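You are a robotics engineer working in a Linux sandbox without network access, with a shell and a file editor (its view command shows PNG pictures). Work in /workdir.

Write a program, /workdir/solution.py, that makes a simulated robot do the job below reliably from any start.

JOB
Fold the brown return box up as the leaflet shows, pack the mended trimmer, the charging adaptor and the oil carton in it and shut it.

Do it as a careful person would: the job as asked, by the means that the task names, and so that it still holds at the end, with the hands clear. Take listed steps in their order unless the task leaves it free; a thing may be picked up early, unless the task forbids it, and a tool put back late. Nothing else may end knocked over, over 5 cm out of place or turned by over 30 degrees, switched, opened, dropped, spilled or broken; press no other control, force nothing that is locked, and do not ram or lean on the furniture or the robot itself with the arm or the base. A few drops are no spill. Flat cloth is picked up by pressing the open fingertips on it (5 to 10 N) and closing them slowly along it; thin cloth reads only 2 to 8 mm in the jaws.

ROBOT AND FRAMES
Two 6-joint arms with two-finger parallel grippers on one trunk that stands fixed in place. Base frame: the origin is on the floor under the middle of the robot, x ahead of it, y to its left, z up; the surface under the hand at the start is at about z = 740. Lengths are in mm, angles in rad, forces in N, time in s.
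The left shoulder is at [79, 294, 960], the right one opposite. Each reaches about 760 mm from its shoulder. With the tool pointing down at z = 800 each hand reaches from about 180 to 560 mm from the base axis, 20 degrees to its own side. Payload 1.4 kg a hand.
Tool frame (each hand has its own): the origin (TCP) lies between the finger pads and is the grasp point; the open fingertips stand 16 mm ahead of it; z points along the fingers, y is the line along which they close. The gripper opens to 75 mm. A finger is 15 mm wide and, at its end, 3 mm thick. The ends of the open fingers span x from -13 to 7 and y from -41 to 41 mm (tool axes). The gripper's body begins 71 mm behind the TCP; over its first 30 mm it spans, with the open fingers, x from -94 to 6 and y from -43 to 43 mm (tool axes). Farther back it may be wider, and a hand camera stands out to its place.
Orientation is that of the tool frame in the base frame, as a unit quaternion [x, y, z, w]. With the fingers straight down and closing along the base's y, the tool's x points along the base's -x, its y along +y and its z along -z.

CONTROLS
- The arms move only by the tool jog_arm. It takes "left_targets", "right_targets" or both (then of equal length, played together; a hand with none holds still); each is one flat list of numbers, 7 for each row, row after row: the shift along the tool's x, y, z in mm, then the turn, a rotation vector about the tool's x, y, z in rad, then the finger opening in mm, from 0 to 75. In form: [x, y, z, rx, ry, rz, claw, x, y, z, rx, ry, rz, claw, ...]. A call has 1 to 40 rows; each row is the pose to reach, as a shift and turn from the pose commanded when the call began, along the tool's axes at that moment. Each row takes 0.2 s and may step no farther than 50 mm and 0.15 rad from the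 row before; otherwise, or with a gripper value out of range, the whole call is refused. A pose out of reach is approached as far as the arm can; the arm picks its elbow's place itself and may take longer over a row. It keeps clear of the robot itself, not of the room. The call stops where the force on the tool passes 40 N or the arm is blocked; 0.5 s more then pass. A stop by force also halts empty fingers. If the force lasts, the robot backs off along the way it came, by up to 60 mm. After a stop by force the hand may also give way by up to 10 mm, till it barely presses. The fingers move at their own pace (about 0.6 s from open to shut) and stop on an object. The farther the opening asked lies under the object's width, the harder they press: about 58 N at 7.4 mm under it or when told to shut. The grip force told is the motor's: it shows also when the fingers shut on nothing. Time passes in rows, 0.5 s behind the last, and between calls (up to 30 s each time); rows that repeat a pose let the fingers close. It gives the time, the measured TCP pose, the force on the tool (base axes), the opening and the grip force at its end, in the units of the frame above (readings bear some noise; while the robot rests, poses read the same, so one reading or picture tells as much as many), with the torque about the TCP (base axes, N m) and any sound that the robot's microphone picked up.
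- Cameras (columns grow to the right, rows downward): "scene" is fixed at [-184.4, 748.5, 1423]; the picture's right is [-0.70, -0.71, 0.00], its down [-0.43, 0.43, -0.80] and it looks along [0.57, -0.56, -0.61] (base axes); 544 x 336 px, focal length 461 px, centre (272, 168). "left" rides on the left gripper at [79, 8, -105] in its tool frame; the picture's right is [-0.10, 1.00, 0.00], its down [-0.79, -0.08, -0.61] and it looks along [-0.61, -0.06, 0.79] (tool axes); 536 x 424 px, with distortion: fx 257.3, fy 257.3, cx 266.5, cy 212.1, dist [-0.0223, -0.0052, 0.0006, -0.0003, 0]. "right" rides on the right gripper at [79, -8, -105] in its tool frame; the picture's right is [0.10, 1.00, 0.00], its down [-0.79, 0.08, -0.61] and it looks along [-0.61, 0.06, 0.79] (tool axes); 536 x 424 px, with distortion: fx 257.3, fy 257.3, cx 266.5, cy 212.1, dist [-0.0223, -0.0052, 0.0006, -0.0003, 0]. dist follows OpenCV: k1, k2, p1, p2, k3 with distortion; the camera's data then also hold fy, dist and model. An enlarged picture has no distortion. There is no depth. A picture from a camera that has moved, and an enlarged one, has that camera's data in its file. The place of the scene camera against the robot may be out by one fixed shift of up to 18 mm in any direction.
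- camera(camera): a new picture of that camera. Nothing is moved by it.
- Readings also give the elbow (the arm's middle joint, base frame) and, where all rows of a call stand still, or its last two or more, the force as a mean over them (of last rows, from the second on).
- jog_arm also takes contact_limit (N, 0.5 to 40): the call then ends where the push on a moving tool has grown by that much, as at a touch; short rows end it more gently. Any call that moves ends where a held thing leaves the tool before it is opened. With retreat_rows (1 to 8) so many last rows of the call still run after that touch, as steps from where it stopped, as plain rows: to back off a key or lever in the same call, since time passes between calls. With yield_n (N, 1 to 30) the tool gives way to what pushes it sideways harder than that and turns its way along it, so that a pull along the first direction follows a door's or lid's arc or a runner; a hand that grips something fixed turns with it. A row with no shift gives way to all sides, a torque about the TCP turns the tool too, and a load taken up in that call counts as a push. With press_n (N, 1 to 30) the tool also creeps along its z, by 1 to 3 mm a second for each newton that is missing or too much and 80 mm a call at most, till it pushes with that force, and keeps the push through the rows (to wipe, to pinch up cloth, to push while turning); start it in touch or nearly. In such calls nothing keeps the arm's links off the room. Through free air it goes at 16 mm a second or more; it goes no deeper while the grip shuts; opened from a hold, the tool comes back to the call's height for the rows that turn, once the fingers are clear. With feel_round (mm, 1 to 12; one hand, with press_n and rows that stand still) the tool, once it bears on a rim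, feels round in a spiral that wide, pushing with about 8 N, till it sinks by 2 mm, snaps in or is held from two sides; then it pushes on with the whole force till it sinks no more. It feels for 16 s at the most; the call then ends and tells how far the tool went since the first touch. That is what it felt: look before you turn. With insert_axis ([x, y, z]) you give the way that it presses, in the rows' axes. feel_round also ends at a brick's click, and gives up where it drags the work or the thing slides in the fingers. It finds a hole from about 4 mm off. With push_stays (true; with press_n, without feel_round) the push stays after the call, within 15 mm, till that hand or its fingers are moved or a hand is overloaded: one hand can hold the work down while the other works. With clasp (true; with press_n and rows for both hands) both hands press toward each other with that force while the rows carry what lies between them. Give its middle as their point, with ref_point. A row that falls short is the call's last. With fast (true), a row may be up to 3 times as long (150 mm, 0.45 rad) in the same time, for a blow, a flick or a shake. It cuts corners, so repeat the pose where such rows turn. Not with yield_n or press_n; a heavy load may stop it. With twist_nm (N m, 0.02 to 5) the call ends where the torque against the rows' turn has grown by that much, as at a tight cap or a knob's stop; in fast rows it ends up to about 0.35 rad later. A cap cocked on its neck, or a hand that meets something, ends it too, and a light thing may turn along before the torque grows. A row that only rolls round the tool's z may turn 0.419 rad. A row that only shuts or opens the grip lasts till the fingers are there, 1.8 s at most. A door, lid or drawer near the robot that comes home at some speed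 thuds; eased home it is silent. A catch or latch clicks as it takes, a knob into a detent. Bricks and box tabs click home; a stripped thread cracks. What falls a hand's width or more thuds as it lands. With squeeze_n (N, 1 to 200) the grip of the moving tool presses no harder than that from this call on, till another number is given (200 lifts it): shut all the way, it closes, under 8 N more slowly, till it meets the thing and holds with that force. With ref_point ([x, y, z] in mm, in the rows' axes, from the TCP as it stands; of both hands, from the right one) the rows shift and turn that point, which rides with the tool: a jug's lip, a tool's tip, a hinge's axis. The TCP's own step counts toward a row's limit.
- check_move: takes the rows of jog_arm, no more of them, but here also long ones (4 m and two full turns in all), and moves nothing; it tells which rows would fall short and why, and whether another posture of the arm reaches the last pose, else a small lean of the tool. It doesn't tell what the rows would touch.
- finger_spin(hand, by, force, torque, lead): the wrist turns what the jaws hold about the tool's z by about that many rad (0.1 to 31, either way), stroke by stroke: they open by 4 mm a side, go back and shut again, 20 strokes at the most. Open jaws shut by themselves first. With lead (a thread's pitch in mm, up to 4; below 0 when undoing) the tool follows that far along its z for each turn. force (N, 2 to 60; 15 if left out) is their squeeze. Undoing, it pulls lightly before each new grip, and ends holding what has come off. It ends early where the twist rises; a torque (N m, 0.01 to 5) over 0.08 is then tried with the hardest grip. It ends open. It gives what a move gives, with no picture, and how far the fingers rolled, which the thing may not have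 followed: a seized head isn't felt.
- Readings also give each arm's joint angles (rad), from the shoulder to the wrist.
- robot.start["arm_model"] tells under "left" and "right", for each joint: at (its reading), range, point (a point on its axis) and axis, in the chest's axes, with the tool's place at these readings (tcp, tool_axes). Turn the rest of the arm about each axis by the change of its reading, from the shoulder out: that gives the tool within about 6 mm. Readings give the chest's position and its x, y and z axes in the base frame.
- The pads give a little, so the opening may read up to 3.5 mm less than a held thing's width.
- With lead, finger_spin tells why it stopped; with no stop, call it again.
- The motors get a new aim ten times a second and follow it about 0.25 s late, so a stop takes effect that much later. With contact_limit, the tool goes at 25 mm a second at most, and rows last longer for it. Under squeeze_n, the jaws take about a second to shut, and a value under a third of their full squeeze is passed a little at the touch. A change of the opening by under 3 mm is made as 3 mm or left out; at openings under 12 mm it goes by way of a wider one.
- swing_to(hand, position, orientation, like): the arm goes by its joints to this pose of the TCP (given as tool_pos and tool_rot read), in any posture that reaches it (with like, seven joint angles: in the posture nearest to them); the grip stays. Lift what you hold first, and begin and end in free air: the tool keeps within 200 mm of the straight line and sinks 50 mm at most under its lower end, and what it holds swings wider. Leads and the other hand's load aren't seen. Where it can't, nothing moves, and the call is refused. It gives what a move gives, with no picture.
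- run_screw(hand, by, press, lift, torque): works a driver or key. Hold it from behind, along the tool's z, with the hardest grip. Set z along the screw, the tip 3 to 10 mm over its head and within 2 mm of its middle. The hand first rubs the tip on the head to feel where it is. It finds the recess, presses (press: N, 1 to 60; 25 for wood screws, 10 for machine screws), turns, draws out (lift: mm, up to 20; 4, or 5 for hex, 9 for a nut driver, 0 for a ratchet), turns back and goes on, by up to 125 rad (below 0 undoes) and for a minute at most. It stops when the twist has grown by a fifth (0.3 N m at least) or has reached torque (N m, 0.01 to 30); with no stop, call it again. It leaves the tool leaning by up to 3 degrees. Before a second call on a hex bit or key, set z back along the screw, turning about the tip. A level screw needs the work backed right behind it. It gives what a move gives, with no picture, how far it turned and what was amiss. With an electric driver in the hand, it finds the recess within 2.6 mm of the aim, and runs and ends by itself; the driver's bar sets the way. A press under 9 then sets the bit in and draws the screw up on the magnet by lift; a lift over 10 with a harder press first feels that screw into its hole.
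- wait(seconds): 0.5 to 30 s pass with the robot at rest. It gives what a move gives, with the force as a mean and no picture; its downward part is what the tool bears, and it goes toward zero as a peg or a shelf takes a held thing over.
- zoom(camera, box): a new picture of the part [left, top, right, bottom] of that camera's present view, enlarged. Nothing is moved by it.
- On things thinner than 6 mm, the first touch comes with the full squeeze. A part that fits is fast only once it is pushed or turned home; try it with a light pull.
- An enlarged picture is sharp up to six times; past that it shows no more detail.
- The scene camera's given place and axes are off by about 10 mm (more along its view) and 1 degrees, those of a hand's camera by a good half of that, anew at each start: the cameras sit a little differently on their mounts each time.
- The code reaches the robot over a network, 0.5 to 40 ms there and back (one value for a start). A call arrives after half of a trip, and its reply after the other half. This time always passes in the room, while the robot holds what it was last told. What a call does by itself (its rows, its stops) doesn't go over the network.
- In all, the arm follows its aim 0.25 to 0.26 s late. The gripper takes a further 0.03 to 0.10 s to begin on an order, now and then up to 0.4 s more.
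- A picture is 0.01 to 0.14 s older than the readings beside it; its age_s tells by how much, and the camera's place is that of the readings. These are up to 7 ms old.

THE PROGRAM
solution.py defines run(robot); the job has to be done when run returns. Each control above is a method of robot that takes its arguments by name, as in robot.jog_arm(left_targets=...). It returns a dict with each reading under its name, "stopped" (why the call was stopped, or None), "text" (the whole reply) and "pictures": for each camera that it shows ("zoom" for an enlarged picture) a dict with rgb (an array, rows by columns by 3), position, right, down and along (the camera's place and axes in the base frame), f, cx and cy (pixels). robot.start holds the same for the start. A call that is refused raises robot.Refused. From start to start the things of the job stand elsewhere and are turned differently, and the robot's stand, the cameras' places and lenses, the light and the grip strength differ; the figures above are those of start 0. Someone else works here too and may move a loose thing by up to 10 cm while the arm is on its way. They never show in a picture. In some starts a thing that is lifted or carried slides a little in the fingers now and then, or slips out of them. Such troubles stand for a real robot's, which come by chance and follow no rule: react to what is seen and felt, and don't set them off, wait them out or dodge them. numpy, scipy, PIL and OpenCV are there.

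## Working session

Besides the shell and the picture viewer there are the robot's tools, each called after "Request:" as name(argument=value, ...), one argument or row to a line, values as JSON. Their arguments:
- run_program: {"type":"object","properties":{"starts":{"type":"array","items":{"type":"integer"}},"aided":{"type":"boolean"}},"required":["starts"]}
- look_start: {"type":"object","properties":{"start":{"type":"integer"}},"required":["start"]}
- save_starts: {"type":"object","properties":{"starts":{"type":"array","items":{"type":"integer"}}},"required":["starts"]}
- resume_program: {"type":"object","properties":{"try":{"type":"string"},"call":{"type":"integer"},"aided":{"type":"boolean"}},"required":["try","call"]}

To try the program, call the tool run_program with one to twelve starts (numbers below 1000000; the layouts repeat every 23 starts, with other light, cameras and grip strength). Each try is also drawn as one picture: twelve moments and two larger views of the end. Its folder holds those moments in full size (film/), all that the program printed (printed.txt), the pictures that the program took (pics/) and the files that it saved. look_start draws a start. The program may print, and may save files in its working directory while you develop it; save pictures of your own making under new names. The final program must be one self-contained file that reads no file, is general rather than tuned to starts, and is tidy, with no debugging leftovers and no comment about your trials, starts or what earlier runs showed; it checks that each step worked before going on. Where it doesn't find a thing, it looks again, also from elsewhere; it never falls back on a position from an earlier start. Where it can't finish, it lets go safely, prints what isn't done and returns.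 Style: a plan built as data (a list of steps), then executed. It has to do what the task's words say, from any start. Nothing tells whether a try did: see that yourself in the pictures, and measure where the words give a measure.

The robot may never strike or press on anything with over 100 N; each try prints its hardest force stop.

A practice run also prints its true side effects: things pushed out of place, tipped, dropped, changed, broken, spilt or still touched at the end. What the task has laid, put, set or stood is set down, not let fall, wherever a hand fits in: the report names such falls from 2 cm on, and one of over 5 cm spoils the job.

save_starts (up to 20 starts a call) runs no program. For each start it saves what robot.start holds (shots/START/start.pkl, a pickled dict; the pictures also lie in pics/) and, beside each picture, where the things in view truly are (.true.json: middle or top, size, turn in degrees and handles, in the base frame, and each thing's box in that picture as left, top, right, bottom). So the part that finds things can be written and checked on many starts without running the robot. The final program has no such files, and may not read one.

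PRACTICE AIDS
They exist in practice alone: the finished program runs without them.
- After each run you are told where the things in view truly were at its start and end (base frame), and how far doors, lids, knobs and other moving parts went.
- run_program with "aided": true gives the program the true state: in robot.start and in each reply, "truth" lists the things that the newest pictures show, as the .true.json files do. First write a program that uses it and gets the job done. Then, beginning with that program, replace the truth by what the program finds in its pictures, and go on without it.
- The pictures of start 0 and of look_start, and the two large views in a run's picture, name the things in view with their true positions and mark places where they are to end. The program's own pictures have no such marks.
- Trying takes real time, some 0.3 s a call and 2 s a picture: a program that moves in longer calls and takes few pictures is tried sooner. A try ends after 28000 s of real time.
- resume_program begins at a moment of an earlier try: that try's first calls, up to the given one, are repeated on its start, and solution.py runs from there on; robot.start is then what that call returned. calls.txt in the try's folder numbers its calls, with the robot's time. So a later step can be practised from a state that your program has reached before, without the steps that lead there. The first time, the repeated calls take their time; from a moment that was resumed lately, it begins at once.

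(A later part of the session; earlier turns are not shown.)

```bash
cd /workdir; sed -n 151,270p src/f_fold.py; cat src/g_lid.py src/h_run.py
```

```text
    if cell.angles[ear]<wanted-12: raise Trouble('the %s does not stay in'%ear)
SECTION('The front wall')
WEDGE=np.array([(x,k*np.interp(d,(0,28,42),(3,7.5,13.2)),16-d) for d in range(0,31) for x in (7,-4-.75*d) for k in (1,-1)])
HEM=('front','top','inner','near front ear','far front ear')
FLOOR=[(0,25),(0,45),(-30,35),(30,35),(0,60)]
def towards(degrees): return np.array([cos(degrees),sin(degrees)])
def sweep_ways(grip,start,peak=158.):
    """The shut fingers carry the inner wall's edge up, then push its face over."""
    along,R=grip; crease=CREASES['inner']; plane=np.array([crease.out,UP]); P=WEDGE@R.T@plane.T; low=(P[:4,1]+.05*P[:4,0]).argmin(); P=P-P[low]
    def hinge(d): return 57.7*towards(np.interp(d,(14,40,85,115,145),(0,6,8,8,0)))+[-57.7,CARD/2]
    def corner(d): return hinge(d)+crease.reach*towards(d)+CARD/2*towards(d-90)
    def way(p,force=None): return Way(placed(on_crease(crease,along)+p@plane,R,WEDGE[low]),0.,None if force is None else force@plane,WEDGE[low])
    def tip(d):
        normal=towards(d-90); p=corner(d)-[sunk[:,0].min(),depth]
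        return p if depth<4 or d<60 or ((p+P[:4]-hinge(d))@normal).min()>CARD/2 else corner(d)-depth*towards(d)-sunk[(sunk@normal).argmin()]
    depth=min(corner(start)[1],13.); sunk=P[P[:,1]<depth+1.4]; clear=np.array([max(corner(start)[0]-P[:56,0].min(),tip(start)[0])+7,tip(start)[1]])
    ways=[way(np.array([clear[0],max(60,corner(start)[1]+25)])),way(clear+[0,7]),way(clear,np.array([0,-2.*(depth<4)]))]
    for d in np.linspace(start,peak,int((peak-start)/13)+2):
        squeeze=5 if depth<4 else np.interp(d,(40,80),(3,0)); ways.append(way(tip(d),towards(d+90)*np.interp(d-start,(0,15,120),(-1.5*(depth<4),1,3))-towards(d)*squeeze))
    return ways
def plan_sweep(cell):
    options=[]
    for hand,along,yaw,lean,tilt in product(HANDS,(0,20,-20),(90,-90,0,45,-45),(0,10,-10,18),(0,14,-14,28,-28)):
        grip=(along,rx(lean)@ry(-tilt)@rz(yaw-90)@DOWN); ways=sweep_ways(grip,15)
        options.append(Option(hand,[ways[i] for i in (3,-1,len(ways)//2+1,0)],abs(tilt)*.15+abs(lean-10)*.2+(yaw%90)*.1+abs(along)*.05,grip))
    return [cell.choose(options,holds(FLOOR),skip=('inner',))]
def crease_inner_wall(cell):
    """Creases the inner wall square to the front wall while that still lies flat."""
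    if cell.angles['inner']>=83: return
    if cell.angles['inner']<10.5: arrange(cell,lambda cell:plan_wall(cell.supposing(place_of(cell.box()),inner=90)),0,WALL_PLACE); fold_up(cell,'inner',10.5)
    (work,helper,_),=arrange(cell,plan_sweep); hand=work.hand; hold,above=helper.ways; start=cell.angles['inner']; over=work.ways[-1].raised(20).opened(75)
    cell.travel({hand:over,helper.hand:above}); cell.locate(helper.hand); hold_down(cell,helper.hand,hold); cell.locate(hand,{'inner':(start-6,start+6)})
    for peak in (158,168):
        ways=sweep_ways(work.grip,cell.angles['inner'],peak); cell.go(hand,ways[0],rest=2,squeeze_n=55)
        cell.follow(hand,ways[2:],cell.follow(hand,ways[1:2],within=1.5),step=10); cell.wait(4); free=ways[-1].raised(0)
        cell.move(hand,free.moved([0,-15,25]),free.moved([0,-45,55]),over.opened(0),step=15); cell.go(hand,over,rest=3); cell.locate(hand,{'inner':(0,110)})
        if cell.angles['inner']>=83: break
    let_up(cell,helper.hand,hold)
    if cell.angles['inner']<76: raise Trouble('the inner wall does not stay up')
def astride(grip,point,lean,width=0.,finger=1):
    """The jaws across the front wall, the rear (1) or front (-1) fingertip at (v, z), the tool leaning to the front."""
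    u,side,tilt=grip; R=frame(EV*sin(lean)-UP*cos(lean),side*EV)@ry(-tilt); at=(lowest(tilt),finger*side*width/2,16)
    return Way(placed([u,*point],R,at),width,None,at)
def rim_point(front,top): return 51*towards(180-front)+6.7*towards(180-front-top)+[-86.7,CARD/2]
def scoop_ways(grip,start,lean=42.):
    """The front finger gets under the front wall and stands it up, the rear one passing over the inner wall."""
    def tip(front):
        face=max(front,90-lean); depth=np.interp(front,(25,62),(12,24))
        return np.maximum(rim_point(front,0)-depth*towards(180-face)+CARD/2*towards(270-face),[-999,3])
    first=np.maximum(tip(start)+[-13,-4],[-999,3]); points=[first+65*towards(90+lean/2),first]+[tip(front) for front in np.linspace(start,82,int((82-start)/15)+2)]
    return [astride(grip,point,lean,75,-1) for point in points]+[astride(grip,tip(84),lean-2,62,-1)]
def roll_ways(grip):
    """The rear finger rolls the inner wall down over the ears, the front one backing the front wall."""
    ways=[]
    for d in range(0,76,15):
        p=rim_point(90,np.interp(d,(0,75),(8,30)))+41*towards(-d)+CARD/2*towards(90-d); roll=np.interp(d,(0,30,60,75),(31,14,3,0))
        ways.append(astride(grip,p,roll,(p[0]+88.5)/cos(roll)).pushing(np.interp(d,(0,45),(0,1))*np.array([0,1.,-6])))
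    return ways
def pinch_rim(grip): return astride(grip,(-78.5,20),0,10.)
def rim_way(grip,height,press=None):
    """The shut fingertips on the rim of the double wall."""
    u,yaw,lean=grip; return Way(placed([u,-80.5,height],ry(lean)@rz(yaw)@DOWN),0.,None if press is None else -UP*press)
def plan_wall(cell):
    strokes,rims=[],[]
    for u,tilt in product((-55,-45,-35),(12,18,24,29,34)):
        grip=(u,1,tilt); ways=scoop_ways(grip,max(cell.angles['front'],22)); pressed=[way.pushing(np.array([0,4.,-10])) for way in roll_ways(grip)[2::3]]
        strokes.append(Option('right',ways[:2]+ways[-1:]+pressed,abs(tilt-24)*.2+abs(u+55)*.05,grip))
    for u,yaw,lean in product((60,80),range(-165,181,15),(0,10)):
        grip=(u,yaw,lean); rims.append(Option('left',[rim_way(grip,50,32),rim_way(grip,62),rim_way(grip,120).opened(75)],lean*.3+2*abs(cos(yaw)),grip))
    ratings=cell.ranked(strokes,cell.obstacles(HEM),24); ends=[r.option._replace(ways=[r.option.ways[-1].pushing(None),pinch_rim(r.option.grip)],cost=r.option.cost+max(8-r.room,0)) for r in ratings]
    lock=cell.choose(ends,rims,HEM,HEM); stroke=[r.option for r in ratings if r.option.grip==lock.work.grip]
    firm=[o._replace(cost=o.cost*.6+abs(o.grip[2])*.1) for o in holds(FLOOR+[(0,75),(30,60)],24,yaws=range(-165,181,15))]
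    return [cell.choose(stroke,firm,skip=HEM),lock._replace(work=stroke[0])]
def roll_wall(cell,hand,grip):
    """Stands the front wall up and rolls the inner wall down, ending with the double wall in the jaws."""
    scoop,roll,last=scoop_ways(grip,cell.angles['front']),roll_ways(grip),pinch_rim(grip); cell.go(hand,scoop[0])
    push=cell.follow(hand,[scoop[1].moved([0,-6,16])],within=1.5,step=15); cell.angles['front']=max(cell.angles['front'],50); cell.unsure=set(HEM[:3])
    push=cell.follow(hand,scoop[1:]+roll[:1],push,most=8,within=4,step=10,swivel=4.6,squeeze_n=55)
    push=cell.follow(hand,roll[1:],push,most=20,within=7,step=10,swivel=4.6)+roll[-1].force; cell.move(hand,last.opened(3).pushing(push*.5),rest=5)
    if not (6<cell.width(hand)<13 and cell.lag(hand,last)[2]>-20): raise Trouble('the inner wall does not roll down')
    cell.move(hand,last.opened(14.5).pushing(capped(push*(.5,0,.5),7)),rest=2); cell.follow(hand,[last,last],push*(.2,0,.2),most=8)
    cell.move(hand,last.moved(-cell.lag(hand,last)*(1,1,0)).pushing(-2*UP),rest=1)
def find_rim(cell,hand,grip,before):
    """Finds the box after it has been let go but for the double wall, which the other hand holds."""
    def tip(): return cell.here(OTHER[hand]).point()
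    cell.travel({hand:rim_way(grip,120).opened(75)}); cell.tracker.move_box(cell.box()@pose([tip()[0]-before[0],tip()[1]+80.5,0]),3,1)
    felt=copy.deepcopy(cell.tracker); cell.look(hand)
    if abs(tip()[1]+80.5)>9: cell.tracker=felt
def press_tabs(cell,hand,grip):
    """Presses on the rim till both tabs click. If the fingertips slide off it, they try again more to the other side."""
    aside=0.; cell.go(hand,rim_way(grip,100),rest=2,squeeze_n=55)
    for spare in (4,-8,0):
        above=rim_way(grip,66).moved(aside*EV); push=cell.follow(hand,[above],within=1.)*(1,1,0)
        for force in (6,12,17,22,26,29,32,35):
            way=rim_way(grip,57.5-force*.12,force).moved(aside*EV); cell.move(hand,way.pushing(way.force+push),step=5,rest=6); lag=cell.lag(hand,way)
            if cell.clicks>=2 or lag[2]>22: break
        cell.move(hand,above.moved(-lag*(1,1,0)).raised(-4),step=8)
        if cell.clicks>=2: break
        aside+=5*np.sign(lag[1]) if lag[2]>22 else spare
    cell.go(hand,rim_way(grip,120).opened(75),rim_way(grip,150).opened(75).moved(70*EV))
def lock_front_wall(cell):
    """Stands the front wall up, rolls the inner wall down over the ears and presses its tabs home."""
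    if cell.angles['top']>=70: return
    (work,helper,_),lock=arrange(cell,plan_wall,-3,WALL_PLACE); hand,other,grip,rim=work.hand,helper.hand,work.grip,lock.helper.grip; hold,above=helper.ways
    cell.travel({hand:scoop_ways(grip,22)[0].raised(20),other:above}); cell.locate(other); hold_down(cell,other,hold)
    cell.locate(hand,{'front':(4,90),'inner':(60,120)})
    if cell.angles['front']<78: cell.clicks=0
    roll_wall(cell,hand,grip); pinched=cell.here(hand).point(); loose=dict(cell.angles)
    cell.angles.update(front=90,top=56,inner=121,near=88,far=88,**dict.fromkeys(HEM[3:],90)); cell.unsure=set()
    try:
        let_up(cell,other,hold); find_rim(cell,other,rim,pinched); press_tabs(cell,other,rim)
        wide=pinch_rim(grip).opened(30); cell.move(hand,wide,rest=2); cell.go(hand,wide.raised(80))
    finally:
        if cell.clicks>=2: cell.angles.update(front=90,top=78,inner=102,near=89,far=89)
        else: cell.angles,cell.unsure=loose,set(HEM[:3])
    cell.overlook(other,{'front':(30,94)})
    if cell.clicks<2 or cell.angles['front']<72:
        cell.angles['top']=10; raise Trouble('the tabs have not clicked home')
    cell.angles['front']=90
SECTION('The lid')
LID=('lid','flap','near wing','far wing')
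PUSH=[(12,0),(22,5),(38,10),(56,14),(74,17),(87,22),(86,34),(85,46),(87,57)]
def lid_pose(back,lid): return panel_poses({'back':back,'lid':lid})['lid']
def wing_way(grip,total,width=0.):
    """The jaws on a wing, with the lid raised by this angle."""
    su,side,v,last=grip; lean=min(total,last); L=lid_pose(total*.62,total*.38)
    R=frame(EV*sin(lean)-UP*cos(lean)+su*.14*EU*cos(total-lean),side*unit(EU+su*.14*L[:3,2])); return Way(pose(xf(L,[su*93.5,v,23]),R),width)
def push_way(grip,back,lid,off=0.):
    """The shut fingers behind the lid's far edge."""
    u,yaw,first,tilt=grip; total=back+lid; lean=np.interp(total,(70,130),(first,34)); R=rx(-lean)@rz(yaw)@DOWN@ry(-tilt)
    corner=xf(lid_pose(back,lid),[u,301,-CARD/2]); depth=min(np.interp(total,(100,146),(45,96)),corner[2]-6)
    face=rx(max(total,99-lean)); at=WEDGE[(WEDGE[:4]@R.T@face@UP).argmax()]
    return Way(placed(corner-face@(EV*depth+UP*off),R,at),0.,None,at)
def corner_way(grip,lean,width):
    """The front fingertip on the lid, which stands ajar, and the rear one behind the back wall."""
    u,yaw,_,tilt=grip; return astride((u,1 if yaw==0 else -1,tilt),xf(lid_pose(90,57),[u,204.6,-CARD/2])[1:],-lean,width,-1)
def fork_way(grip,ajar,flap):
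    """The front fingertip on the flap's face, the rear one over the lid."""
    P=panel_poses({'back':90,'lid':90-ajar,'flap':flap})['flap']; return astride(grip,xf(P,[0,329,-CARD/2])[1:],max(52-ajar,30),38.,-1)
def press_way(grip,ajar,lean=24,width=62):
    """The rear fingertip on the lid, near its front edge."""
    return astride(grip,xf(lid_pose(90,90-ajar),[0,275,-CARD/2])[1:],lean,width)
def rim_holds(cell):
    """Options for holding the box by its front rim, clear of the lid as that comes over."""
    points=np.concatenate([xf(cell.box(),card_points({**cell.angles,'back':88,'lid':lid},HEM+('near','far'))) for lid in (35,45,55,62)]); options=[]
    for u,side,lean,tilt in product((-30,-55,0),(1,-1),(34,27,20),(0,12,-12,24,-24)):
        way=astride((u,side,tilt),(-83,55),lean).pushing(np.array([0,4.,-15]))
        options.append(Option('right',[way,way.raised(60)],abs(tilt)*.2+abs(lean-27)*.3+abs(u+30)*.05,(u,side,tilt,lean)))
    return [rating.option for rating in cell.ranked(options,points,30)]
def plan_lift(cell):
    lifts=[]
    for su,side,v,last in product((1,-1),(1,-1),(235,220),(48,40)):
        grip=(su,side,v,last); first=wing_way(grip,0,40)
        lifts.append(Option('left',[first,wing_way(grip,last),wing_way(grip,68),first.raised(60)],(48-last)*.5+(235-v)*.1,grip))
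    adaptor=cell.packed['adaptor'][:2,3]; presses=holds([adaptor],12,CARD+ITEMS['adaptor'].size[2],width=16.)
    return cell.choose(lifts,presses,LID[1:],('adaptor',))
def plan_lid(cell):
    pushes,forks=[],[]; back,lid=max(cell.angles['back'],17),cell.angles['lid']; everything=NAMES+list(ITEMS)
    for u,yaw,first,tilt in product((0,30,-30),(0,180),(48,42,36),(0,12,-12,24,-24)):
        grip=(u,yaw,first,tilt); start=push_way(grip,back,lid,25)
        pushes.append(Option('left',[corner_way(grip,40,75),start.moved(25*EV).raised(110),start.moved(25*EV),push_way(grip,56,14),push_way(grip,86,20)],(48-first)*.5+abs(u)*.1+abs(tilt)*.3,grip))
    for grip in product((0,25,-25),(1,-1),(0,12,-12,24,-24)):
        forks.append(Option('right',[fork_way(grip,33,40).raised(20),fork_way(grip,22,104),fork_way(grip,12,101),press_way(grip,0).pushing(-12*UP)],abs(grip[0])*.15+abs(grip[2])*.3,grip))
    ratings=cell.ranked(pushes,cell.obstacles(LID+('back',)),20); corners=[r.option._replace(ways=r.option.ways[:1],cost=r.option.cost+max(4-r.room,0)) for r in ratings]
    return [cell.choose(rim_holds(cell),skip=HEM+tuple(ITEMS)),cell.choose(corners,forks,everything,everything)]
def hold_rim(cell,option):
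    """Presses the shut fingertips on the front rim. Returns where they stand."""
    hand,hold=option.hand,option.ways[0]; cell.go(hand,hold.raised(30),rest=2,squeeze_n=50); free=hold.raised(0).moved(cell.settle(hand,hold.raised(8),axes=(1,1,0)))
    cell.move(hand,free,free.pushing(-8*UP),free.pushing(hold.force),step=6,rest=1); return free
def lift_lid(cell):
    """Swings the lid up by a wing, so that it stays off the table. The other hand weighs the box down."""
    if cell.angles['back']>=6: return
    (work,helper,_),_,_=arrange(cell,lambda cell:[plan_lift(cell),*plan_lid(cell)],-6); hand,grip=work.hand,work.grip; hold,above=helper.ways
    cell.travel({hand:work.ways[-1].opened(75),helper.hand:above.opened(75)}); cell.locate(helper.hand); hold_down(cell,helper.hand,hold)
    cell.locate(hand); first=wing_way(grip,0,40); first=first.moved(cell.settle(hand,first.raised(45)))
    cell.move(hand,first,step=12,rest=1); cell.move(hand,first.opened(0),rest=6,squeeze_n=14)
    if not .8<cell.width(hand)<8: raise Trouble('the wing is not in the fingers')
    ways=[wing_way(grip,total).pushing(rx(total)@UP*np.interp(total,(0,15,90),(0,1.2,3))) for total in np.arange(3,69,5)]; last=wing_way(grip,22,40)
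    lifted=cell.move(hand,*ways,step=15,rest=12) and cell.width(hand)>.8 and cell.move(hand,*[way.raised(0) for way in ways[:3:-1]],step=15,rest=1)
    if lifted: cell.move(hand,last,rest=3); cell.go(hand,Way(last.T@pose([0,0,-60]),75),step=15,rest=1)
    else: cell.back_off(hand)
    cell.angles['back']=17; let_up(cell,helper.hand,hold); cell.overlook(hand,{'back':(0,44)})
    if cell.angles['back']<6: raise Trouble('the lid does not stay up')
def push_lid(cell,hand,grip):
    """Pushes the lid over till it stands ajar, and backs the back wall."""
    back,lid=cell.angles['back'],cell.angles['lid']; start=push_way(grip,back,lid).moved(50*EV)
    cell.travel({hand:start.raised(110)}); cell.go(hand,start,start.moved(-35*EV),step=20,squeeze_n=50)
    push=cell.follow(hand,[push_way(grip,*folds) for folds in PUSH if sum(folds)>back+lid+3],most=8,within=6,step=12)
    cell.follow(hand,[corner_way(grip,28,0),corner_way(grip,28,75),corner_way(grip,40,75)],push*.5,most=4,within=3,step=12); cell.angles.update(back=89,lid=57)
def tuck(cell,hand,grip,hold):
    """Guides the flap in behind the front wall and presses the lid down."""
    above=fork_way(grip,33,40).raised(20); flap=cell.angles['flap']; cell.move(hand,hold,step=15)
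    cell.go(hand,hold.raised(8),hold.moved([0,-70,10]),above.moved(-95*EV),above,rest=1); cell.look(hand,{'lid':(30,70)},held=True)
    if cell.angles['lid']<45: raise Trouble('the lid does not come over')
    push=cell.follow(hand,[fork_way(grip,33,flap-20)],most=4,within=3,step=12)
    push=cell.follow(hand,[fork_way(grip,*folds) for folds in ((29,flap),(26,90),(22,108),(17,108),(12,104))],push,most=8,within=3,step=8,squeeze_n=40)
    cell.follow(hand,[press_way(grip,11,32,42),press_way(grip,10)],push*.5,most=8,within=4,step=12)
    cell.follow(hand,[press_way(grip,5).pushing(-5*UP),press_way(grip,-.5).pushing(-6*UP)],most=10,within=1.5,step=6)
def shut_lid(cell):
    """Shuts the lid with its wings and its flap inside the box."""
    rim,shut=plan_lid(cell); hand,other,corner,fork=shut.work.hand,shut.helper.hand,shut.work.grip,shut.helper.grip
    cell.travel({hand:rim.helper.ways[0],other:rim.work.ways[1].opened(75)}); cell.locate(other); hold=hold_rim(cell,rim.work)
    push_lid(cell,hand,corner); away=corner_way(corner,40,75); free=press_way(fork,0)
    try: tuck(cell,other,fork,hold)
    finally:
        cell.move(hand,away.moved(20*EV),away.moved([0,60,60])); now=cell.here(other)
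        cell.move(other,now,now.moved([0,-10,20]),step=6); cell.move(other,free.moved([0,-130,90]).opened(75),rest=1); cell.wait(3)
        cell.angles.update(back=88,lid=90); cell.locate(other,{'lid':(10,100),'back':(30,94)})
    if cell.angles['back']+cell.angles['lid']<174: raise Trouble('the lid does not stay shut')
SECTION('The job')
Step=namedtuple('Step','words action arguments')
PLAN=[Step('find the blank and the things to pack',survey,()),
    Step('fold both sides up',fold_sides,()),
    *[Step('turn the %s in'%ear,fold_ear,(ear,)) for ear in ('far back ear','near back ear','far front ear','near front ear')],
    Step('crease the inner wall',crease_inner_wall,()),
    Step('crease the front wall',fold_up,('front',13)),
    Step('fold the front wall up and over the ears',lock_front_wall,()),
    *[Step('fold the %s up'%wing,fold_up,(wing,84,92,168)) for wing in ('far wing','near wing')],
    Step('fold the flap up',fold_up,('flap',52)),
    *[Step('pack the %s'%name,pack,(name,)) for name in ('oil carton','trimmer','adaptor')],
    Step('raise the lid',lift_lid,()),
    Step('shut the lid',shut_lid,())]
def stand_clear(cell):
    """Lets go and takes both hands away from the box."""
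    for hand in HANDS*3:
        if cell.is_low(hand):
            attempt(cell.back_off,hand)
            if cell.is_crowded() and not cell.is_low(OTHER[hand]): attempt(cell.give_room,OTHER[hand])
    ways={hand:cell.parking(hand) for hand in HANDS if not cell.is_low(hand)}
    if ways: attempt(cell.travel,ways)
def perform(cell,step,tries=4):
    """Does a step, going on from the box's present state after any trouble. False if it cannot be done."""
    for _ in range(tries):
        try:
            step.action(cell,*step.arguments); return True
        except Exception as trouble:
            report(step,trouble); stand_clear(cell); attempt(cell.locate,'left')
    return False
def report(step,trouble): print('Trouble while trying to %s: %s.'%(step.words,trouble))
def run(robot):
    cell=Cell(robot); left=list(PLAN)
    while left and perform(cell,left[0]): left.pop(0)
    stand_clear(cell); print('Not done: %s.'%'; '.join(step.words for step in left) if left else 'The box is packed and shut.')
```

```bash
cd /workdir; cat b.sh lg.sh r.sh; cat tl.py; cat dv/debug.py | head -120; ls runs | tail -20
```

```text
#!/bin/bash
# b.sh 'python settings' : dev build
cd /workdir; (echo 'def SECTION(s): pass'; cat src/*.py dv/debug.py; echo "$1"; [ -n "$2" ] && cat $2) > solution.py; python3 -m py_compile solution.py
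#!/bin/bash
# notable lines
for d in "$@"; do echo "== $d"; grep -E "MARK|STOP|Trouble|BAD|FAILED|BOXERR|slid|aside|GAVE|Error|File|WATCH|!" runs/${d/_/_start}/log.txt | sed -E 's/Trouble while trying to [^:]*:/TROUBLE/; s/^MARK ([0-9]+) ([0-9]+)\.[0-9].*/M\1@\2/; s/\.( |\])/\1/g; s/ +/ /g' | cut -c1-130 | tr '\n' ';' | fold -w 4000; echo; done
#!/bin/bash
# r.sh 'settings' RUN:MARK[:FIRST] ... : build with saved states
cd /workdir; s="$1"; shift
python3 - "$@" <<'P'
import sys,glob,re
S={}
for a in sys.argv[1:]:
    run,mark,*first=a.split(':'); d=glob.glob('runs/'+run.replace('_','_start'))[0]; t=float(re.search(r'MARK %s ([\d.]+)'%mark,open(d+'/log.txt').read()).group(1))
    S[t]=(int((first or [mark])[0]),open(f'{d}/state_{mark}.pkl','rb').read() if len(first)<2 else eval(first[1]))
    print(d,[l.split()[:2] for l in open(d+'/calls.txt') if l.split()[-1]=='wait' and t-.75<float(l.split()[1])<t+.2])
open('dv/_state.py','w').write('STATES='+repr(S)+'\n')
P
./b.sh "$s" dv/_state.py
"""offline replay of recorded looks"""
import os,sys,pickle,time,glob
os.environ['OMP_NUM_THREADS']=os.environ['OPENBLAS_NUM_THREADS']='1'
SECTION=lambda s:None
for f in sorted(os.listdir('src')):
    if f.endswith('.py'): exec(compile(open('src/'+f).read(),'src/'+f,'exec'))
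from vt import load
from PIL import Image
np.set_printoptions(precision=1,suppress=True,linewidth=200)
def records(d):
    f=open(d+'/looks.pkl','rb'); out=[]; pics=[p[:-4] for p in sorted(glob.glob(d+'/pics/*.png'),key=lambda p:int(os.path.basename(p).split('_')[0])) if not os.path.basename(p).startswith('000')]
    while True:
        try: r=pickle.load(f)
        except EOFError: return out
        r['file']=pics[r['pic']-1]; r['dir']=d; out.append(r)
def cell_of(r):
    c=Cell.__new__(Cell); d=copy.deepcopy(r['state']); c.tracker=Tracker(); c.tracker.__dict__.update(d.pop('tracker')); c.unsure=set(); c.__dict__.update(d); c.views={}; pic=load(r['file'])
    class R:
        def camera(m,camera): return {'pictures':{camera:pic}}
    c.robot=R(); c.pic=pic; return c
def draw(c,hand,angles=None,sc=1):
    v=c.views[hand]; im=np.clip(c.pic['rgb']*150./np.percentile(v.light,85),0,255).astype(np.uint8); im=cv2.resize(im,None,fx=sc,fy=sc,interpolation=cv2.INTER_CUBIC)
    cs,_=cv2.findContours(cv2.resize(v.mask,None,fx=sc,fy=sc),cv2.RETR_LIST,cv2.CHAIN_APPROX_NONE); cv2.drawContours(im,cs,-1,(80,80,255),1)
    C=inv(c.box())@c.camera(hand); e=Edges(angles or c.angles,C[:3,3]); rows,n,found,st,size=e.match(v,C,2.5); p=v.project(xf(inv(C),e.points[rows])); off=np.linalg.norm(found-p,axis=1)
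    for a,s,o,oc in zip(p,st,off,e.on_card[rows]): cv2.circle(im,tuple(np.round((a+.5)*sc-.5).astype(int)),1,(0,255,255) if s>0 and o<1.4 else (255,0,255) if oc else (255,0,0),-1)
    return im
def sheet(tiles,cols=3):
    while len(tiles)%cols: tiles.append(tiles[0]*0)
    Image.fromarray(np.vstack([np.hstack(tiles[i:i+cols]) for i in range(0,len(tiles),cols)])).save('tmp/i.png')
if __name__=='__main__':
    tiles=[]
    for a in sys.argv[1:]:
        run,ps=a.split(':'); R={r['pic']:r for r in records(glob.glob('runs/'+run.replace('_','_start'))[0]) if 'hand' in r}
        for p in ps.split(','):
            r=R[int(p.strip('t'))]; c=cell_of(r); ok=c.look(r['hand'],r['folds'],r['far'],r.get('held',False)); im=draw(c,r['hand'],{**c.angles,**r['known']} if 't' in p else None)
            cv2.putText(im,'%s #%s %s '%(run,p,ok)+' '.join('%s %.0f(%.0f)'%(n,c.angles[n],r['known'].get(n,0)) for n in r['folds'] or ()),(4,14),0,.5,(255,255,0)); tiles.append(im)
    sheet(tiles)
import pickle,threading,os,_thread,sys,time,traceback
_LOG=open('log.txt','w',buffering=1); _print=print; _REC=open('looks.pkl','wb')
def print(*a,**k): _print(*a,file=_LOG,**k)
np.set_printoptions(precision=0,suppress=True,linewidth=200)
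def watchdog(sec):
    def bark(): print('WATCHDOG'); _thread.interrupt_main()
    for t in (threading.Timer(sec,bark),threading.Timer(sec+20,lambda:os._exit(1))): t.daemon=True; t.start()
SHORT={'left side':'near','right side':'far','left front ear':'near front ear','right front ear':'far front ear','left back ear':'near back ear','right back ear':'far back ear',
       'front wall':'front','wall top':'top','inner wall':'inner','back wall':'back','lid':'lid','lid flap':'flap','left lid wing':'near wing','right lid wing':'far wing'}
TN={'trimmer':'mended trimmer','adaptor':'charging adaptor','oil carton':'oil carton'}
def abbr(k): return ''.join(w[0] for w in k.split()) if ' ' in k else k
def caller(*skip):
    f=sys._getframe(2)
    while f.f_code.co_name in ('play','move','go','look','locate','overlook','measure','<lambda>','view','spot')+skip: f=f.f_back
    return f.f_code.co_name
TCAM=None; HELP=False; CHUNK=False; TRACE=(); FIRST=0; LAST=99; LIMIT=3000
class Tap:
    def __init__(s,robot,cell): s.r,s.c,s.start,s.Refused=robot,cell,robot.start,robot.Refused; s.pics=0
    def __getattr__(s,k): return getattr(s.r,k)
    def camera(s,**k):
        r=s.r.camera(**k); s.pics+=1; s.c.truth(r); return r
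class Dev(Cell):
    def __init__(s,robot): s.T={}; s.seen={}; s.told={}; s.known={}; Cell.__init__(s,Tap(robot,s))
    def state(s): return {**{k:v for k,v in s.__dict__.items() if k not in('robot','views','tracker','reply')},'tracker':s.tracker.__dict__,'reply':{k:v for k,v in s.reply.items() if k not in('pictures','truth','text','arm_model')}}
    def truth(s,r):
        s.seen={}
        if 'truth' not in r: return
        t=r['truth']; t=t['things'] if isinstance(t,dict) else t; T={x['name'].replace('brown return box','').strip():x for x in t}; s.T.update(T); s.now=T
        s.seen={SHORT.get(k,k):x['now'] for k,x in T.items() if 'now' in x}; s.known.update(s.seen)
    def changed(s,least=2.5):
        new={k:a for k,a in s.seen.items() if abs(a-s.told.get(k,0))>least}; s.told.update(new); return ' '.join(f'{abbr(k)}={a:.0f}' for k,a in new.items())
    def peek(s,note='',cam='scene'): s.robot.camera(camera=cam); print('   peek',note,s.changed(1.5))
    def sight(s,*a,**k):
        r=Cell.sight(s,*a,**k); s.fits.append('%d/%.2f'%(r[1].good,r[1].share)); return r
    def look(s,hand,folds=None,far=False,held=False):
        before=copy.deepcopy(s.state()); s.fits=[]; ok=Cell.look(s,hand,folds,far,held); who=caller(); out=''
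        pickle.dump(dict(state=before,hand=hand,folds=folds,far=far,held=held,pic=s.robot.pics,seen=s.seen,known=dict(s.known),box=s.T.get(''),who=who),_REC); _REC.flush()
        if not ok: out+=' FAILED'
        elif s.seen:
            b=s.T['']; e=place_of(s.box())-[*b['centre'][:2],b['yaw']]; e[2]=(e[2]+90)%180-90
            if np.hypot(*e[:2])>12 or abs(e[2])>3: out+=' BOXERR %s'%e
        for n in (folds or ()) if ok else ():
            out+=' %s %.0f'%(abbr(n),s.angles[n])
            if n in s.seen:
                e=s.angles[n]-s.seen[n]; s.told[n]=s.seen[n]; out+='(%.0f)'%s.seen[n] if abs(e)>1.5 else ''
                if abs(e)>5:
                    out+='BAD'
                    if HELP: s.angles[n]=s.seen[n]
        off=' '.join('%s!%.0f/%.0f'%(abbr(n),s.angles[n],a) for n,a in s.seen.items() if abs(a-s.angles[n])>7 and abs(a-s.told.get(n,0))>2.5); s.changed()
        if out or off or len(s.fits)>2: print('  #%d %s %s%s %s'%(s.robot.pics,who,hand[0],out,off),*(s.fits if len(s.fits)>2 or not ok else ()))
        return ok
    def spot(s,view,camera,name):
        T,q=Cell.spot(s,view,camera,name); who=caller()
        if who not in('survey','<genexpr>'):
            pickle.dump(dict(state=s.state(),item=name,camera=camera,pic=s.robot.pics,true=s.T.get(TN[name]),who=who),_REC); _REC.flush(); t=s.T.get(TN[name]); e=''
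            if t and T is not None: e=place_of(inv(on_table(*t['centre'][:2],t['yaw']))@T); e[2]=(e[2]+90)%180-90
            print('  #%d %s spot %.2f'%(s.robot.pics,who,q),e,'' if not t else 'z%.0f'%(t['centre'][2]-TABLE))
        return T,q
    def play(s,goals,**k):
        who=caller('follow','settle'); n=len(next(iter(goals.values())))
        if n>8 and who=='fold_ear': s.ears+=1
        if CHUNK and len(goals)==1 and n>8 and (who=='lift_lid' and 'rest' in k and k['rest']>5 or who=='fold_ear' and s.ears>1):
            (h,g),=goals.items(); out=[]
            for i in range(0,n,4):
                ok=Cell.play(s,{h:g[i:i+4]},**{**k,'rest':k.get('rest',0) if i+4>=n else 0}); s.robot.camera(camera='scene' if who=='lift_lid' else h)
                out.append('%s|%s z%.0f'%((s.box()[:3,:3].T@(g[min(i+3,n-1)][0]-s.reading(h))[:3,3]),s.changed(1.5),s.T['']['centre'][2]-741))
                if not ok: break
            print('    >',who,*out); return ok
        ok=Cell.play(s,goals,**k); bad=[l[l.find('row'):][:200] if 'meet' in l else l[:90] for l in s.reply['text'].split('\n') if 'heard' in l or 'reach' in l or 'short' in l]
        if not ok or bad: print('  STOP' if not ok else '  NOTE',caller(),'t%.0f'%s.reply['time'],(s.reply['stopped'] or '')[:75],*bad)
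        return ok
    def move(s,h,*ways,**k):
        ok=Cell.move(s,h,*ways,**k); who=caller('follow','settle'); w=ways[-1]
        if who in TRACE:
            s.robot.camera(camera=TCAM or h); b=s.T['']; d=place_of(inv(s.box())@on_table(*b['centre'][:2],b['yaw']))
            print('  >',h[0],w.point(),'lag',s.lag(h,w),'P',w.force,'w%.0f/%.0f'%(s.width(h),w.width),'box',d[:2],'z%.0f'%(b['centre'][2]-741),s.changed(1.5))
        return ok
    def mark(s,name):
        s.ears=0; s.wait(.5); pickle.dump(s.state(),open(f'state_{name}.pkl','wb')); return s.reply['time']
_slide,_arrange,_aside,_take=slide,arrange,set_aside,take
_draw=draw; _report=report
def report(step,t):
    _report(step,t)
    if not isinstance(t,Trouble): print('Error',traceback.format_exc()[-700:])
def draw(c,grips,goal):
    a=place_of(c.box()); _draw(c,grips,goal); c.robot.camera(camera='scene'); b=c.T.get('',{'centre':[0,0],'yaw':0}); print('   drew',len(grips),a,place_of(goal),'est',place_of(c.box()),'true',np.r_[b['centre'][:2],b['yaw']])
def slide(c,goal): a=place_of(c.box()); _slide(c,goal); print('  slid',a,'>',place_of(goal),place_of(c.box()))
def set_aside(c,n): print('  aside',n); _aside(c,n)
def take(c,n,ch): r=_take(c,n,ch); print('  take',r,'w%.1f'%c.width(ch.work.hand)); return r
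def brief(g): return ','.join('%.0f'%x if np.ndim(x)==0 else '(%s)'%brief(x) for x in g if np.ndim(x)<2) if g is not None else '-'
def arrange(c,*a,**k):
    r=_arrange(c,*a,**k); print('  plan',place_of(c.box()),*['%s[%s|%s]%.0f'%(x.work.hand[0],brief(x.work.grip),brief(x.helper.grip),x.spare) for x in r]); return r
def run(robot):
    watchdog(LIMIT); c=Dev(robot); t0=time.time()
    global FIRST
    if 'STATES' in globals():
        FIRST,state=STATES[min(STATES,key=lambda t:abs(t-robot.start['time']))]
        if isinstance(state,dict): c.angles.update(state); stand_clear(c); survey(c)
        else: d=pickle.loads(state); c.tracker.__dict__.update(d.pop('tracker')); d.pop('reply'); c.__dict__.update(d)
    if 'setup' in globals(): setup(c)
    try:
        for i,step in enumerate(PLAN):
            if i<FIRST or i>LAST: continue
            print('MARK %d %.1f %s [%.0fs]'%(i,c.mark(i),step.words,time.time()-t0))
            if not perform(c,step): print('GAVE UP'); break
            if i==0: print('  edge',c.table_edge,'foot',c.leaflet[[0,-16],:2].ravel(),*[(n[0],place_of(T)) for n,T in c.items.items()],list(c.mounts))
        print('MARK %d %.1f end [%.0fs]'%(min(LAST+1,len(PLAN)),c.mark(min(LAST+1,len(PLAN))),time.time()-t0)); stand_clear(c)
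    except Exception: print(traceback.format_exc()[-900:])
071_start19
071_start20
072_start1
072_start10
072_start17
072_start7
073_start10
073_start12
073_start2
073_start7
074_start28
074_start33
074_start35
074_start43
075_start28
076_start28
077_start25
077_start30
077_start37
077_start39
```

```bash
cd /workdir; awk '/MARK 9/,0' runs/077_start37/log.txt | cut -c1-230 | head -120
```

```text
MARK 9 864.5 fold the far wing up [695s]
  plan [397. 115.  11.] l[225,1,0,44|-]17
  #74 roll_up l fw 22 
  #76 roll_up l fw 39(37) 
  #78 roll_up l fw 73 
  #79 land l  83/0.58 79/0.54 80/0.54
  #80 press_over l fw 97(95) 
MARK 10 980.1 fold the near wing up [790s]
   drew 2 [384. 124.  13.] [412. 135.  -8.] est [414. 139.  -8.] true [405. 145.  -1.]
  #83 slide r fw!97/80
   drew 2 [409. 141.  -1.] [412. 135.  -8.] est [413. 134.  -8.] true [410. 140.  -6.]
  slid [385. 125.  13.] > [412. 135.  -8.] [412. 136.  -6.]
  plan [412. 136.  -6.] l[250,-1,0,44|-]1
  #89 roll_up l nw 9(6) 
  plan [409. 141.  -6.] l[250,1,0,44|-]-5
  #90 __init__ l nw 5 
  #92 roll_up l nw 18 
   drew 2 [407. 143.  -5.] [412. 135.  -8.] est [413. 135.  -8.] true [411. 141.  -8.]
  slid [405. 142.  -5.] > [412. 135.  -8.] [413. 136.  -8.]
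  plan [413. 136.  -8.] l[205,-1,0,44|-]4
  #96 __init__ l nw 19 
  #98 roll_up l nw 24  85/0.71 87/0.76 87/0.74 120/0.80
  plan [407. 141.  -7.] l[250,-1,0,44|-]1
  #99 __init__ l nw 24  77/0.73 82/0.75 78/0.75 112/0.81
  #101 roll_up l nw 18 
   drew 2 [403. 146.  -6.] [412. 135.  -8.] est [412. 135.  -8.] true [412. 139.  -8.]
  slid [402. 148.  -6.] > [412. 135.  -8.] [414. 134.  -8.]
  plan [414. 134.  -8.] l[205,-1,0,44|-]3
  #105 __init__ l nw 19  87/0.74 87/0.74 90/0.77 122/0.81
  #107 roll_up l nw 23  81/0.69 80/0.74 81/0.71 118/0.78
  #109 roll_up l nw 25  75/0.70 78/0.73 78/0.73 113/0.79
   drew 2 [404. 143.  -6.] [412. 135.  -8.] est [411. 136.  -8.] true [411. 141.  -7.]
  slid [403. 143.  -6.] > [412. 135.  -8.] [413. 136.  -8.]
  plan [413. 136.  -8.] l[225,-1,0,44|-]3
  #113 __init__ l nw 25  80/0.74 80/0.74 80/0.74 117/0.73
  #114 land l  81/0.75 81/0.75 81/0.75
  #115 roll_up l FAILED  43/0.31 46/0.32 46/0.32
  #116 roll_up l nw 23(27)  355/0.70 322/0.63 361/0.71 359/0.71 330/0.64
   drew 2 [407. 140.  -7.] [412. 135.  -8.] est [411. 136.  -8.] true [410. 142.  -7.]
  slid [404. 141.  -7.] > [412. 135.  -8.] [411. 137.  -8.]
  plan [411. 137.  -8.] l[225,-1,0,44|-]3
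  #120 __init__ l nw 27  80/0.75 80/0.74 81/0.75 120/0.73
  #122 roll_up l FAILED  61/0.38 46/0.33 45/0.32
  #123 roll_up l nw 21(29)BAD  353/0.71 354/0.72 354/0.72 354/0.72 361/0.73
  plan [406. 141.  -7.] l[250,-1,0,44|-]-4
  #124 __init__ l nw 28 
  #126 roll_up l nw 28  48/0.31 136/0.63 161/0.65
   drew 2 [404. 145.  -5.] [412. 135.  -8.] est [411. 136.  -8.] true [411. 141.  -7.]
  slid [403. 144.  -5.] > [412. 135.  -8.] [413. 136.  -8.]
  plan [413. 136.  -8.] l[225,-1,0,44|-]3
  #130 __init__ l nw 29  80/0.67 82/0.68 82/0.68 120/0.73
  #132 roll_up l FAILED  42/0.29 44/0.31 44/0.31
  #133 roll_up l nw 25(32)BAD  357/0.71 357/0.71 329/0.64 330/0.64 363/0.73
  plan [406. 140.  -7.] l[250,-1,0,44|-]-2
  #134 __init__ l nw 31 
  #136 roll_up l nw 29(32)  50/0.33 133/0.62 134/0.62 160/0.65
   drew 2 [404. 146.  -5.] [412. 135.  -8.] est [411. 136.  -8.] true [411. 141.  -7.]
  slid [403. 146.  -6.] > [412. 135.  -8.] [412. 136.  -8.]
  plan [412. 136.  -8.] l[225,-1,0,44|-]3
  #140 __init__ l nw 32  87/0.71 86/0.71 86/0.71 124/0.75
  #142 roll_up l FAILED  68/0.38 46/0.32 48/0.33
  #143 roll_up l nw 24(35)BAD  357/0.71 358/0.71 358/0.71 358/0.71 367/0.74
Trouble while trying to fold the near wing up: the near wing panel does not stay up.
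  plan [407. 140.  -7.] l[250,-1,0,44|-]-1
  #145 __init__ l nw 37(35)  82/0.74 82/0.74 86/0.75 137/0.76
  #147 roll_up l nw 34  51/0.33 128/0.61 128/0.61 156/0.65
   drew 2 [403. 143.  -5.] [412. 135.  -8.] est [412. 136.  -8.] true [412. 141.  -7.]
  slid [404. 142.  -6.] > [412. 135.  -8.] [413. 136.  -8.]
  plan [413. 136.  -8.] l[205,-1,0,44|-]3
  #151 __init__ l nw 38(35) 
  #153 roll_up l FAILED  56/0.39 55/0.38 55/0.38
  #154 roll_up l nw 29(33)  353/0.70 347/0.70 346/0.70 345/0.70 363/0.70
  plan [407. 140.  -7.] l[250,-1,0,44|-]-3
  #155 __init__ l nw 33 
  #157 roll_up l nw 29  49/0.32 134/0.64 161/0.66
   drew 2 [405. 144.  -5.] [412. 135.  -8.] est [412. 136.  -8.] true [410. 143.  -7.]
  slid [404. 143.  -5.] > [412. 135.  -8.] [410. 138.  -7.]
  plan [410. 138.  -7.] l[250,-1,0,44|-]3
  #161 __init__ l nw 30 
  #163 roll_up l nw 28  47/0.30 129/0.61 128/0.60 157/0.65
  plan [406. 141.  -6.] l[250,1,0,44|-]-5
  #164 __init__ l nw 28 
  #166 roll_up l nw 28(30)  41/0.48 89/0.63 88/0.65 123/0.70
   drew 2 [404. 147.  -5.] [412. 135.  -8.] est [411. 135.  -8.] true [411. 142.  -8.]
  slid [403. 144.  -5.] > [412. 135.  -8.] [413. 136.  -8.]
  plan [413. 136.  -8.] l[250,1,0,35|-]12
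  #170 __init__ l nw 30 
  #172 roll_up l nw 28(31) 
  #174 roll_up l nw 28(30)  42/0.49 96/0.65 130/0.71
  plan [406. 141.  -6.] l[250,1,0,44|-]-5
  #175 __init__ l nw 30 
  #177 roll_up l FAILED  43/0.50 44/0.51 45/0.52
  #178 roll_up l nw 24(30)BAD  337/0.70 349/0.70 354/0.71 353/0.71 348/0.72
   drew 2 [403. 149.  -5.] [412. 135.  -8.] est [410. 136.  -8.] true [410. 144.  -7.]
  slid [403. 148.  -5.] > [412. 135.  -8.] [411. 138.  -8.]
  plan [411. 138.  -8.] l[225,-1,0,44|-]4
  #182 __init__ l nw 30 
  #183 land l  86/0.75 86/0.75 86/0.75
  #184 roll_up l FAILED  43/0.28 46/0.32 45/0.31
  #185 roll_up l nw 21(28)BAD  355/0.71 357/0.71 358/0.72 358/0.72 369/0.74
   drew 2 [405. 144.  -6.] [412. 135.  -8.] est [411. 135.  -8.] true [412. 141.  -7.]
  slid [405. 143.  -7.] > [412. 135.  -8.] [413. 135.  -8.]
  plan [413. 135.  -8.] l[225,-1,0,44|-]3
  #189 __init__ l nw 28  73/0.75 75/0.75 75/0.75 113/0.74
  #191 roll_up l FAILED  44/0.30 46/0.31 45/0.31
  #192 roll_up l nw 21(28)BAD  357/0.71 362/0.72 362/0.72 341/0.67 375/0.74
  plan [406. 140.  -6.] l[250,1,0,44|-]-8
  #193 __init__ l nw 27 
  #195 roll_up l FAILED  42/0.48 43/0.50 43/0.50
  #196 roll_up l nw 25  282/0.64 339/0.70 341/0.70 342/0.70 350/0.69
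   drew 2 [403. 144.  -4.] [412. 135.  -8.] est [409. 136.  -8.] true [408. 144.  -6.]
  slid [402. 143.  -4.] > [412. 135.  -8.] [408. 139.  -7.]
  plan [408. 139.  -7.] l[250,-1,0,44|-]-1
  #200 __init__ l nw 26  70/0.66 72/0.67 73/0.67 108/0.72
  #202 roll_up l nw 17(15)  96/0.52 102/0.53 99/0.52 124/0.64
Trouble while trying to fold the near wing up: the near wing panel does not stay up.
   drew 2 [401. 142.  -8.] [412. 135.  -8.] est [411. 135.  -8.] true [414. 140.  -7.]
  slid [403. 141.  -7.] > [412. 135.  -8.] [414. 134.  -8.]
  plan [414. 134.  -8.] l[205,-1,0,44|-]3
  #207 __init__ l nw 15 
```

```bash
cd /workdir; python3 tl.py 077_37:80t,83t,87t,88t,89t,91t,92t,97t,98t; ls runs/077_start37 runs/077_start37/film; awk '/MARK 9/,/MARK 12/' runs/077_start25/log.txt runs/077_start30/log.txt runs/074_start33/log.txt runs/074_start35/log.txt runs/074_start43/log.txt| cut -c1-150
```

```text
runs/077_start37:
calls.txt
film
film.png
log.txt
looks.pkl
pics
printed.txt
solution.py
state_0.pkl
state_1.pkl
state_10.pkl
state_17.pkl
state_2.pkl
state_3.pkl
state_4.pkl
state_5.pkl
state_6.pkl
state_7.pkl
state_8.pkl
state_9.pkl

runs/077_start37/film:
00_0s.png
01_73s.png
02_210s.png
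03_436s.png
04_714s.png
05_1021s.png
06_1252s.png
07_1676s.png
08_1865s.png
09_2056s.png
10_2345s.png
11_2653s.png
MARK 9 903.4 fold the far wing up [754s]
  plan [389. 147.  11.] l[225,1,0,44|-]17
  #90 roll_up l fw 18 
  #92 roll_up l fw 31 
  #94 roll_up l fw 35 
  #95 land l  66/0.69 67/0.70 68/0.71
  #96 roll_up l fw 74 
  #97 land l  69/0.57 51/0.43 51/0.49
  #98 press_over l fw 91 
MARK 10 1038.2 fold the near wing up [867s]
   drew 2 [399. 156.   9.] [412. 135.   0.] est [410. 136.   0.] true [410. 140.   0.]
  slid [399. 157.   9.] > [412. 135.   0.] [412. 138.  -0.]
  plan [412. 138.  -0.] l[225,1,0,35|-]25
  #104 roll_up l nw 7 
  #106 roll_up l nw 20 
  #108 roll_up l nw 28 
  #110 roll_up l nw 27(30) 
  #111 land l  61/0.71 61/0.71 61/0.71
  #112 roll_up l nw 67(65)  70/0.74 77/0.78 113/0.79
  #113 land l  73/0.56 77/0.60 73/0.57
  #114 press_over l nw 91 
MARK 11 1217.2 fold the flap up [1012s]
  plan [426. 138.   2.] l[-30,1,0,44|-]17
  #117 roll_up l flap 21 
  #119 roll_up l flap 31 
  #120 land l  81/0.75 81/0.75 81/0.75
  #121 roll_up l flap 36  118/0.61 116/0.60 115/0.61 149/0.66
  #122 land l  78/0.71 78/0.71 78/0.71
  #123 roll_up l flap 70 
MARK 12 1325.4 pack the oil carton [1099s]
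MARK 9 1005.9 fold the far wing up [856s]
  plan [387. 202.  11.] l[225,1,0,44|-]17
  #89 roll_up l fw 21 
  #91 roll_up l fw 37(36) 
  #93 roll_up l fw 74 
  #95 press_over l fw 95(94) 
MARK 10 1116.2 fold the near wing up [950s]
   drew 2 [392. 205.  10.] [412. 135.   0.] est [412. 135.   0.] true [416. 142.   3.]
   drew 2 [417. 148.   3.] [412. 135.   0.] est [410. 136.   0.] true [409. 129.   0.]
  slid [390. 206.  10.] > [412. 135.   0.] [410. 134.  -0.]
  plan [410. 134.  -0.] l[225,1,0,44|-]2
  #104 roll_up l nw 21 
  #106 roll_up l nw 40(37) 
  #108 roll_up l nw 70(68)  70/0.57 86/0.78 118/0.79
  #109 land l  80/0.57 81/0.58 80/0.57
  #110 press_over l nw 94 
MARK 11 1270.5 fold the flap up [1076s]
  plan [422. 141.   3.] l[-60,1,0,44|-]17
  #113 roll_up l flap 18(21) 
  #115 roll_up l flap 36 
  #117 roll_up l flap 71 
MARK 12 1349.2 pack the oil carton [1140s]
MARK 9 841.4 fold the far wing up [677s]
  plan [397. 148.   6.] l[225,1,0,44|-]17
  #79 roll_up l fw 12 
  #81 roll_up l fw 24 
  #83 roll_up l fw 39(37) 
  #85 roll_up l fw 73 
  #86 land l FAILED  54/0.49 54/0.48 58/0.51
  #87 press_over l fw 93(91) 
MARK 10 973.9 fold the near wing up [773s]
  plan [406. 153.   5.] l[225,1,-12,44|-]3
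  #90 roll_up l nw 20 
  #92 roll_up l nw 39(37) 
   drew 2 [404. 153.   6.] [412. 135.   0.] est [410. 133.   0.] true [423. 137.   2.]
   drew 2 [420. 142.   2.] [412. 135.   0.] est [410. 135.   0.] true [422. 134.   2.]
  slid [403. 151.   6.] > [412. 135.   0.] [420. 138.   2.]
  plan [420. 138.   2.] l[225,1,0,35|-]25
  #99 __init__ l nw 38(37) 
  #101 roll_up l nw 66(64)  67/0.72 68/0.75 69/0.75 96/0.76
  #102 land l  79/0.62 80/0.62 80/0.62
  #103 press_over l nw 91 
MARK 11 1146.7 fold the flap up [910s]
  plan [432. 142.   5.] l[-30,1,0,44|-]16
  #106 roll_up l flap 21 
  #108 roll_up l flap 40(37) 
  #109 land l  75/0.72 75/0.72 75/0.72
  #110 roll_up l flap 70 
MARK 12 1231.7 pack the oil carton [975s]
MARK 9 996.3 fold the far wing up [805s]
  plan [385. 153.   4.] l[225,1,0,44|-]17
  #90 roll_up l fw 21 
  #92 roll_up l fw 30 
  #94 roll_up l fw 37 
  #95 land l  83/0.70 83/0.70 83/0.70
  #96 roll_up l fw 73 
  #97 land l  83/0.60 68/0.51 68/0.51
  #98 press_over l fw 92 
MARK 10 1132.2 fold the near wing up [910s]
   drew 2 [395. 158.   2.] [412. 135.  -8.] est [410. 133.  -8.] true [426. 132.  -5.]
   drew 2 [423. 139.  -5.] [412. 135.  -8.] est [409. 134.  -8.] true [426. 132.  -5.]
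   drew 2 [422. 138.  -5.] [412. 135.  -8.] est [407. 132.  -8.] true [426. 132.  -5.]
  slid [395. 159.   2.] > [412. 135.  -8.] [420. 137.  -5.]
  plan [420. 137.  -5.] l[225,-1,0,44|-]-3
  #110 roll_up l nw 16(14)  69/0.75 69/0.75 69/0.75 103/0.82
   drew 2 [418. 140.  -5.] [412. 135.  -8.] est [410. 134.  -8.] true [428. 129.  -6.]
   drew 2 [420. 136.  -6.] [412. 135.  -8.] est [414. 135.  -8.] true [423. 128.  -7.]
  slid [418. 140.  -5.] > [412. 135.  -8.] [416. 135.  -7.]
  plan [416. 135.  -7.] l[250,-1,-12,44|-]4
  #117 __init__ l nw 16(14) 
  #119 roll_up l nw 29 
  #121 roll_up l nw 46(44) 
  #123 roll_up l nw 71(68)  21/0.13 101/0.85 129/0.66
  #124 land l BOXERR [-9.  9. -0.]  73/0.58 70/0.56 70/0.56
  #125 press_over l BOXERR [-9.  9. -0.] nw 95 
MARK 11 1378.4 fold the flap up [1110s]
  plan [441. 147.  -2.] l[-30,1,0,44|-]17
  #126 __init__ l BOXERR [-9.  9. -0.] 
  #127 land l BOXERR [-8.  9. -0.] 
  #128 roll_up l BOXERR [-9.  8. -0.] flap 19 
  #129 land l BOXERR [-8.  9. -0.] 
  #130 roll_up l BOXERR [-9.  9. -0.] flap 27 
  #132 roll_up l flap 27(36)BAD 
  STOP roll_up t1480 stopped in row 2 (left hand): the force on the tool passed its limit at 40 
  #134 roll_up l BOXERR [-9. 12. -0.] flap 75(68)BAD 
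MARK 12 1487.4 pack the oil carton [1195s]
MARK 9 894.0 fold the far wing up [730s]
  plan [398. 182.   5.] l[225,1,0,44|-]17
  #79 roll_up l fw 21 
  #81 roll_up l fw 27 
  #83 roll_up l fw 37 
  #84 land l  76/0.70 75/0.70 75/0.70
  #85 roll_up l fw 73  88/0.74 88/0.74 88/0.74 111/0.72
  #86 land l  82/0.61 72/0.53 73/0.53
  #87 press_over l fw 91(89) 
MARK 10 1034.1 fold the near wing up [838s]
   drew 2 [412. 191.   3.] [412. 135.  -8.] est [411. 136.  -8.] true [421. 145.  -3.]
   drew 2 [425. 144.  -4.] [412. 135.  -8.] est [408. 134.  -8.] true [420. 141.  -4.]
   drew 2 [422. 140.  -5.] [412. 135.  -8.] est [405. 132.  -8.] true [420. 140.  -5.]
  slid [411. 193.   3.] > [412. 135.  -8.] [418. 139.  -5.]
  plan [418. 139.  -5.] l[250,-1,-12,44|-]-2
  #99 roll_up l nw 21 
   drew 2 [417. 142.  -5.] [412. 135.  -8.] est [409. 133.  -8.] true [423. 138.  -6.]
   drew 2 [421. 138.  -6.] [412. 135.  -8.] est [413. 135.  -8.] true [417. 137.  -7.]
  slid [417. 142.  -5.] > [412. 135.  -8.] [414. 136.  -7.]
  plan [414. 136.  -7.] l[250,-1,-12,44|-]4
  #106 __init__ l nw 21 
  #108 roll_up l nw 39(36) 
  #110 roll_up l nw 64 
  #111 land l  80/0.68 80/0.68 80/0.68
  #112 press_over l nw 95 
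MARK 11 1259.1 fold the flap up [1030s]
  plan [429. 147.  -5.] l[-30,1,0,44|-]17
  #115 roll_up l flap 17(20) 
  #117 roll_up l flap 28(30) 
  #119 roll_up l flap 34(37) 
  #121 roll_up l flap 70 
MARK 12 1365.3 pack the oil carton [1112s]
```

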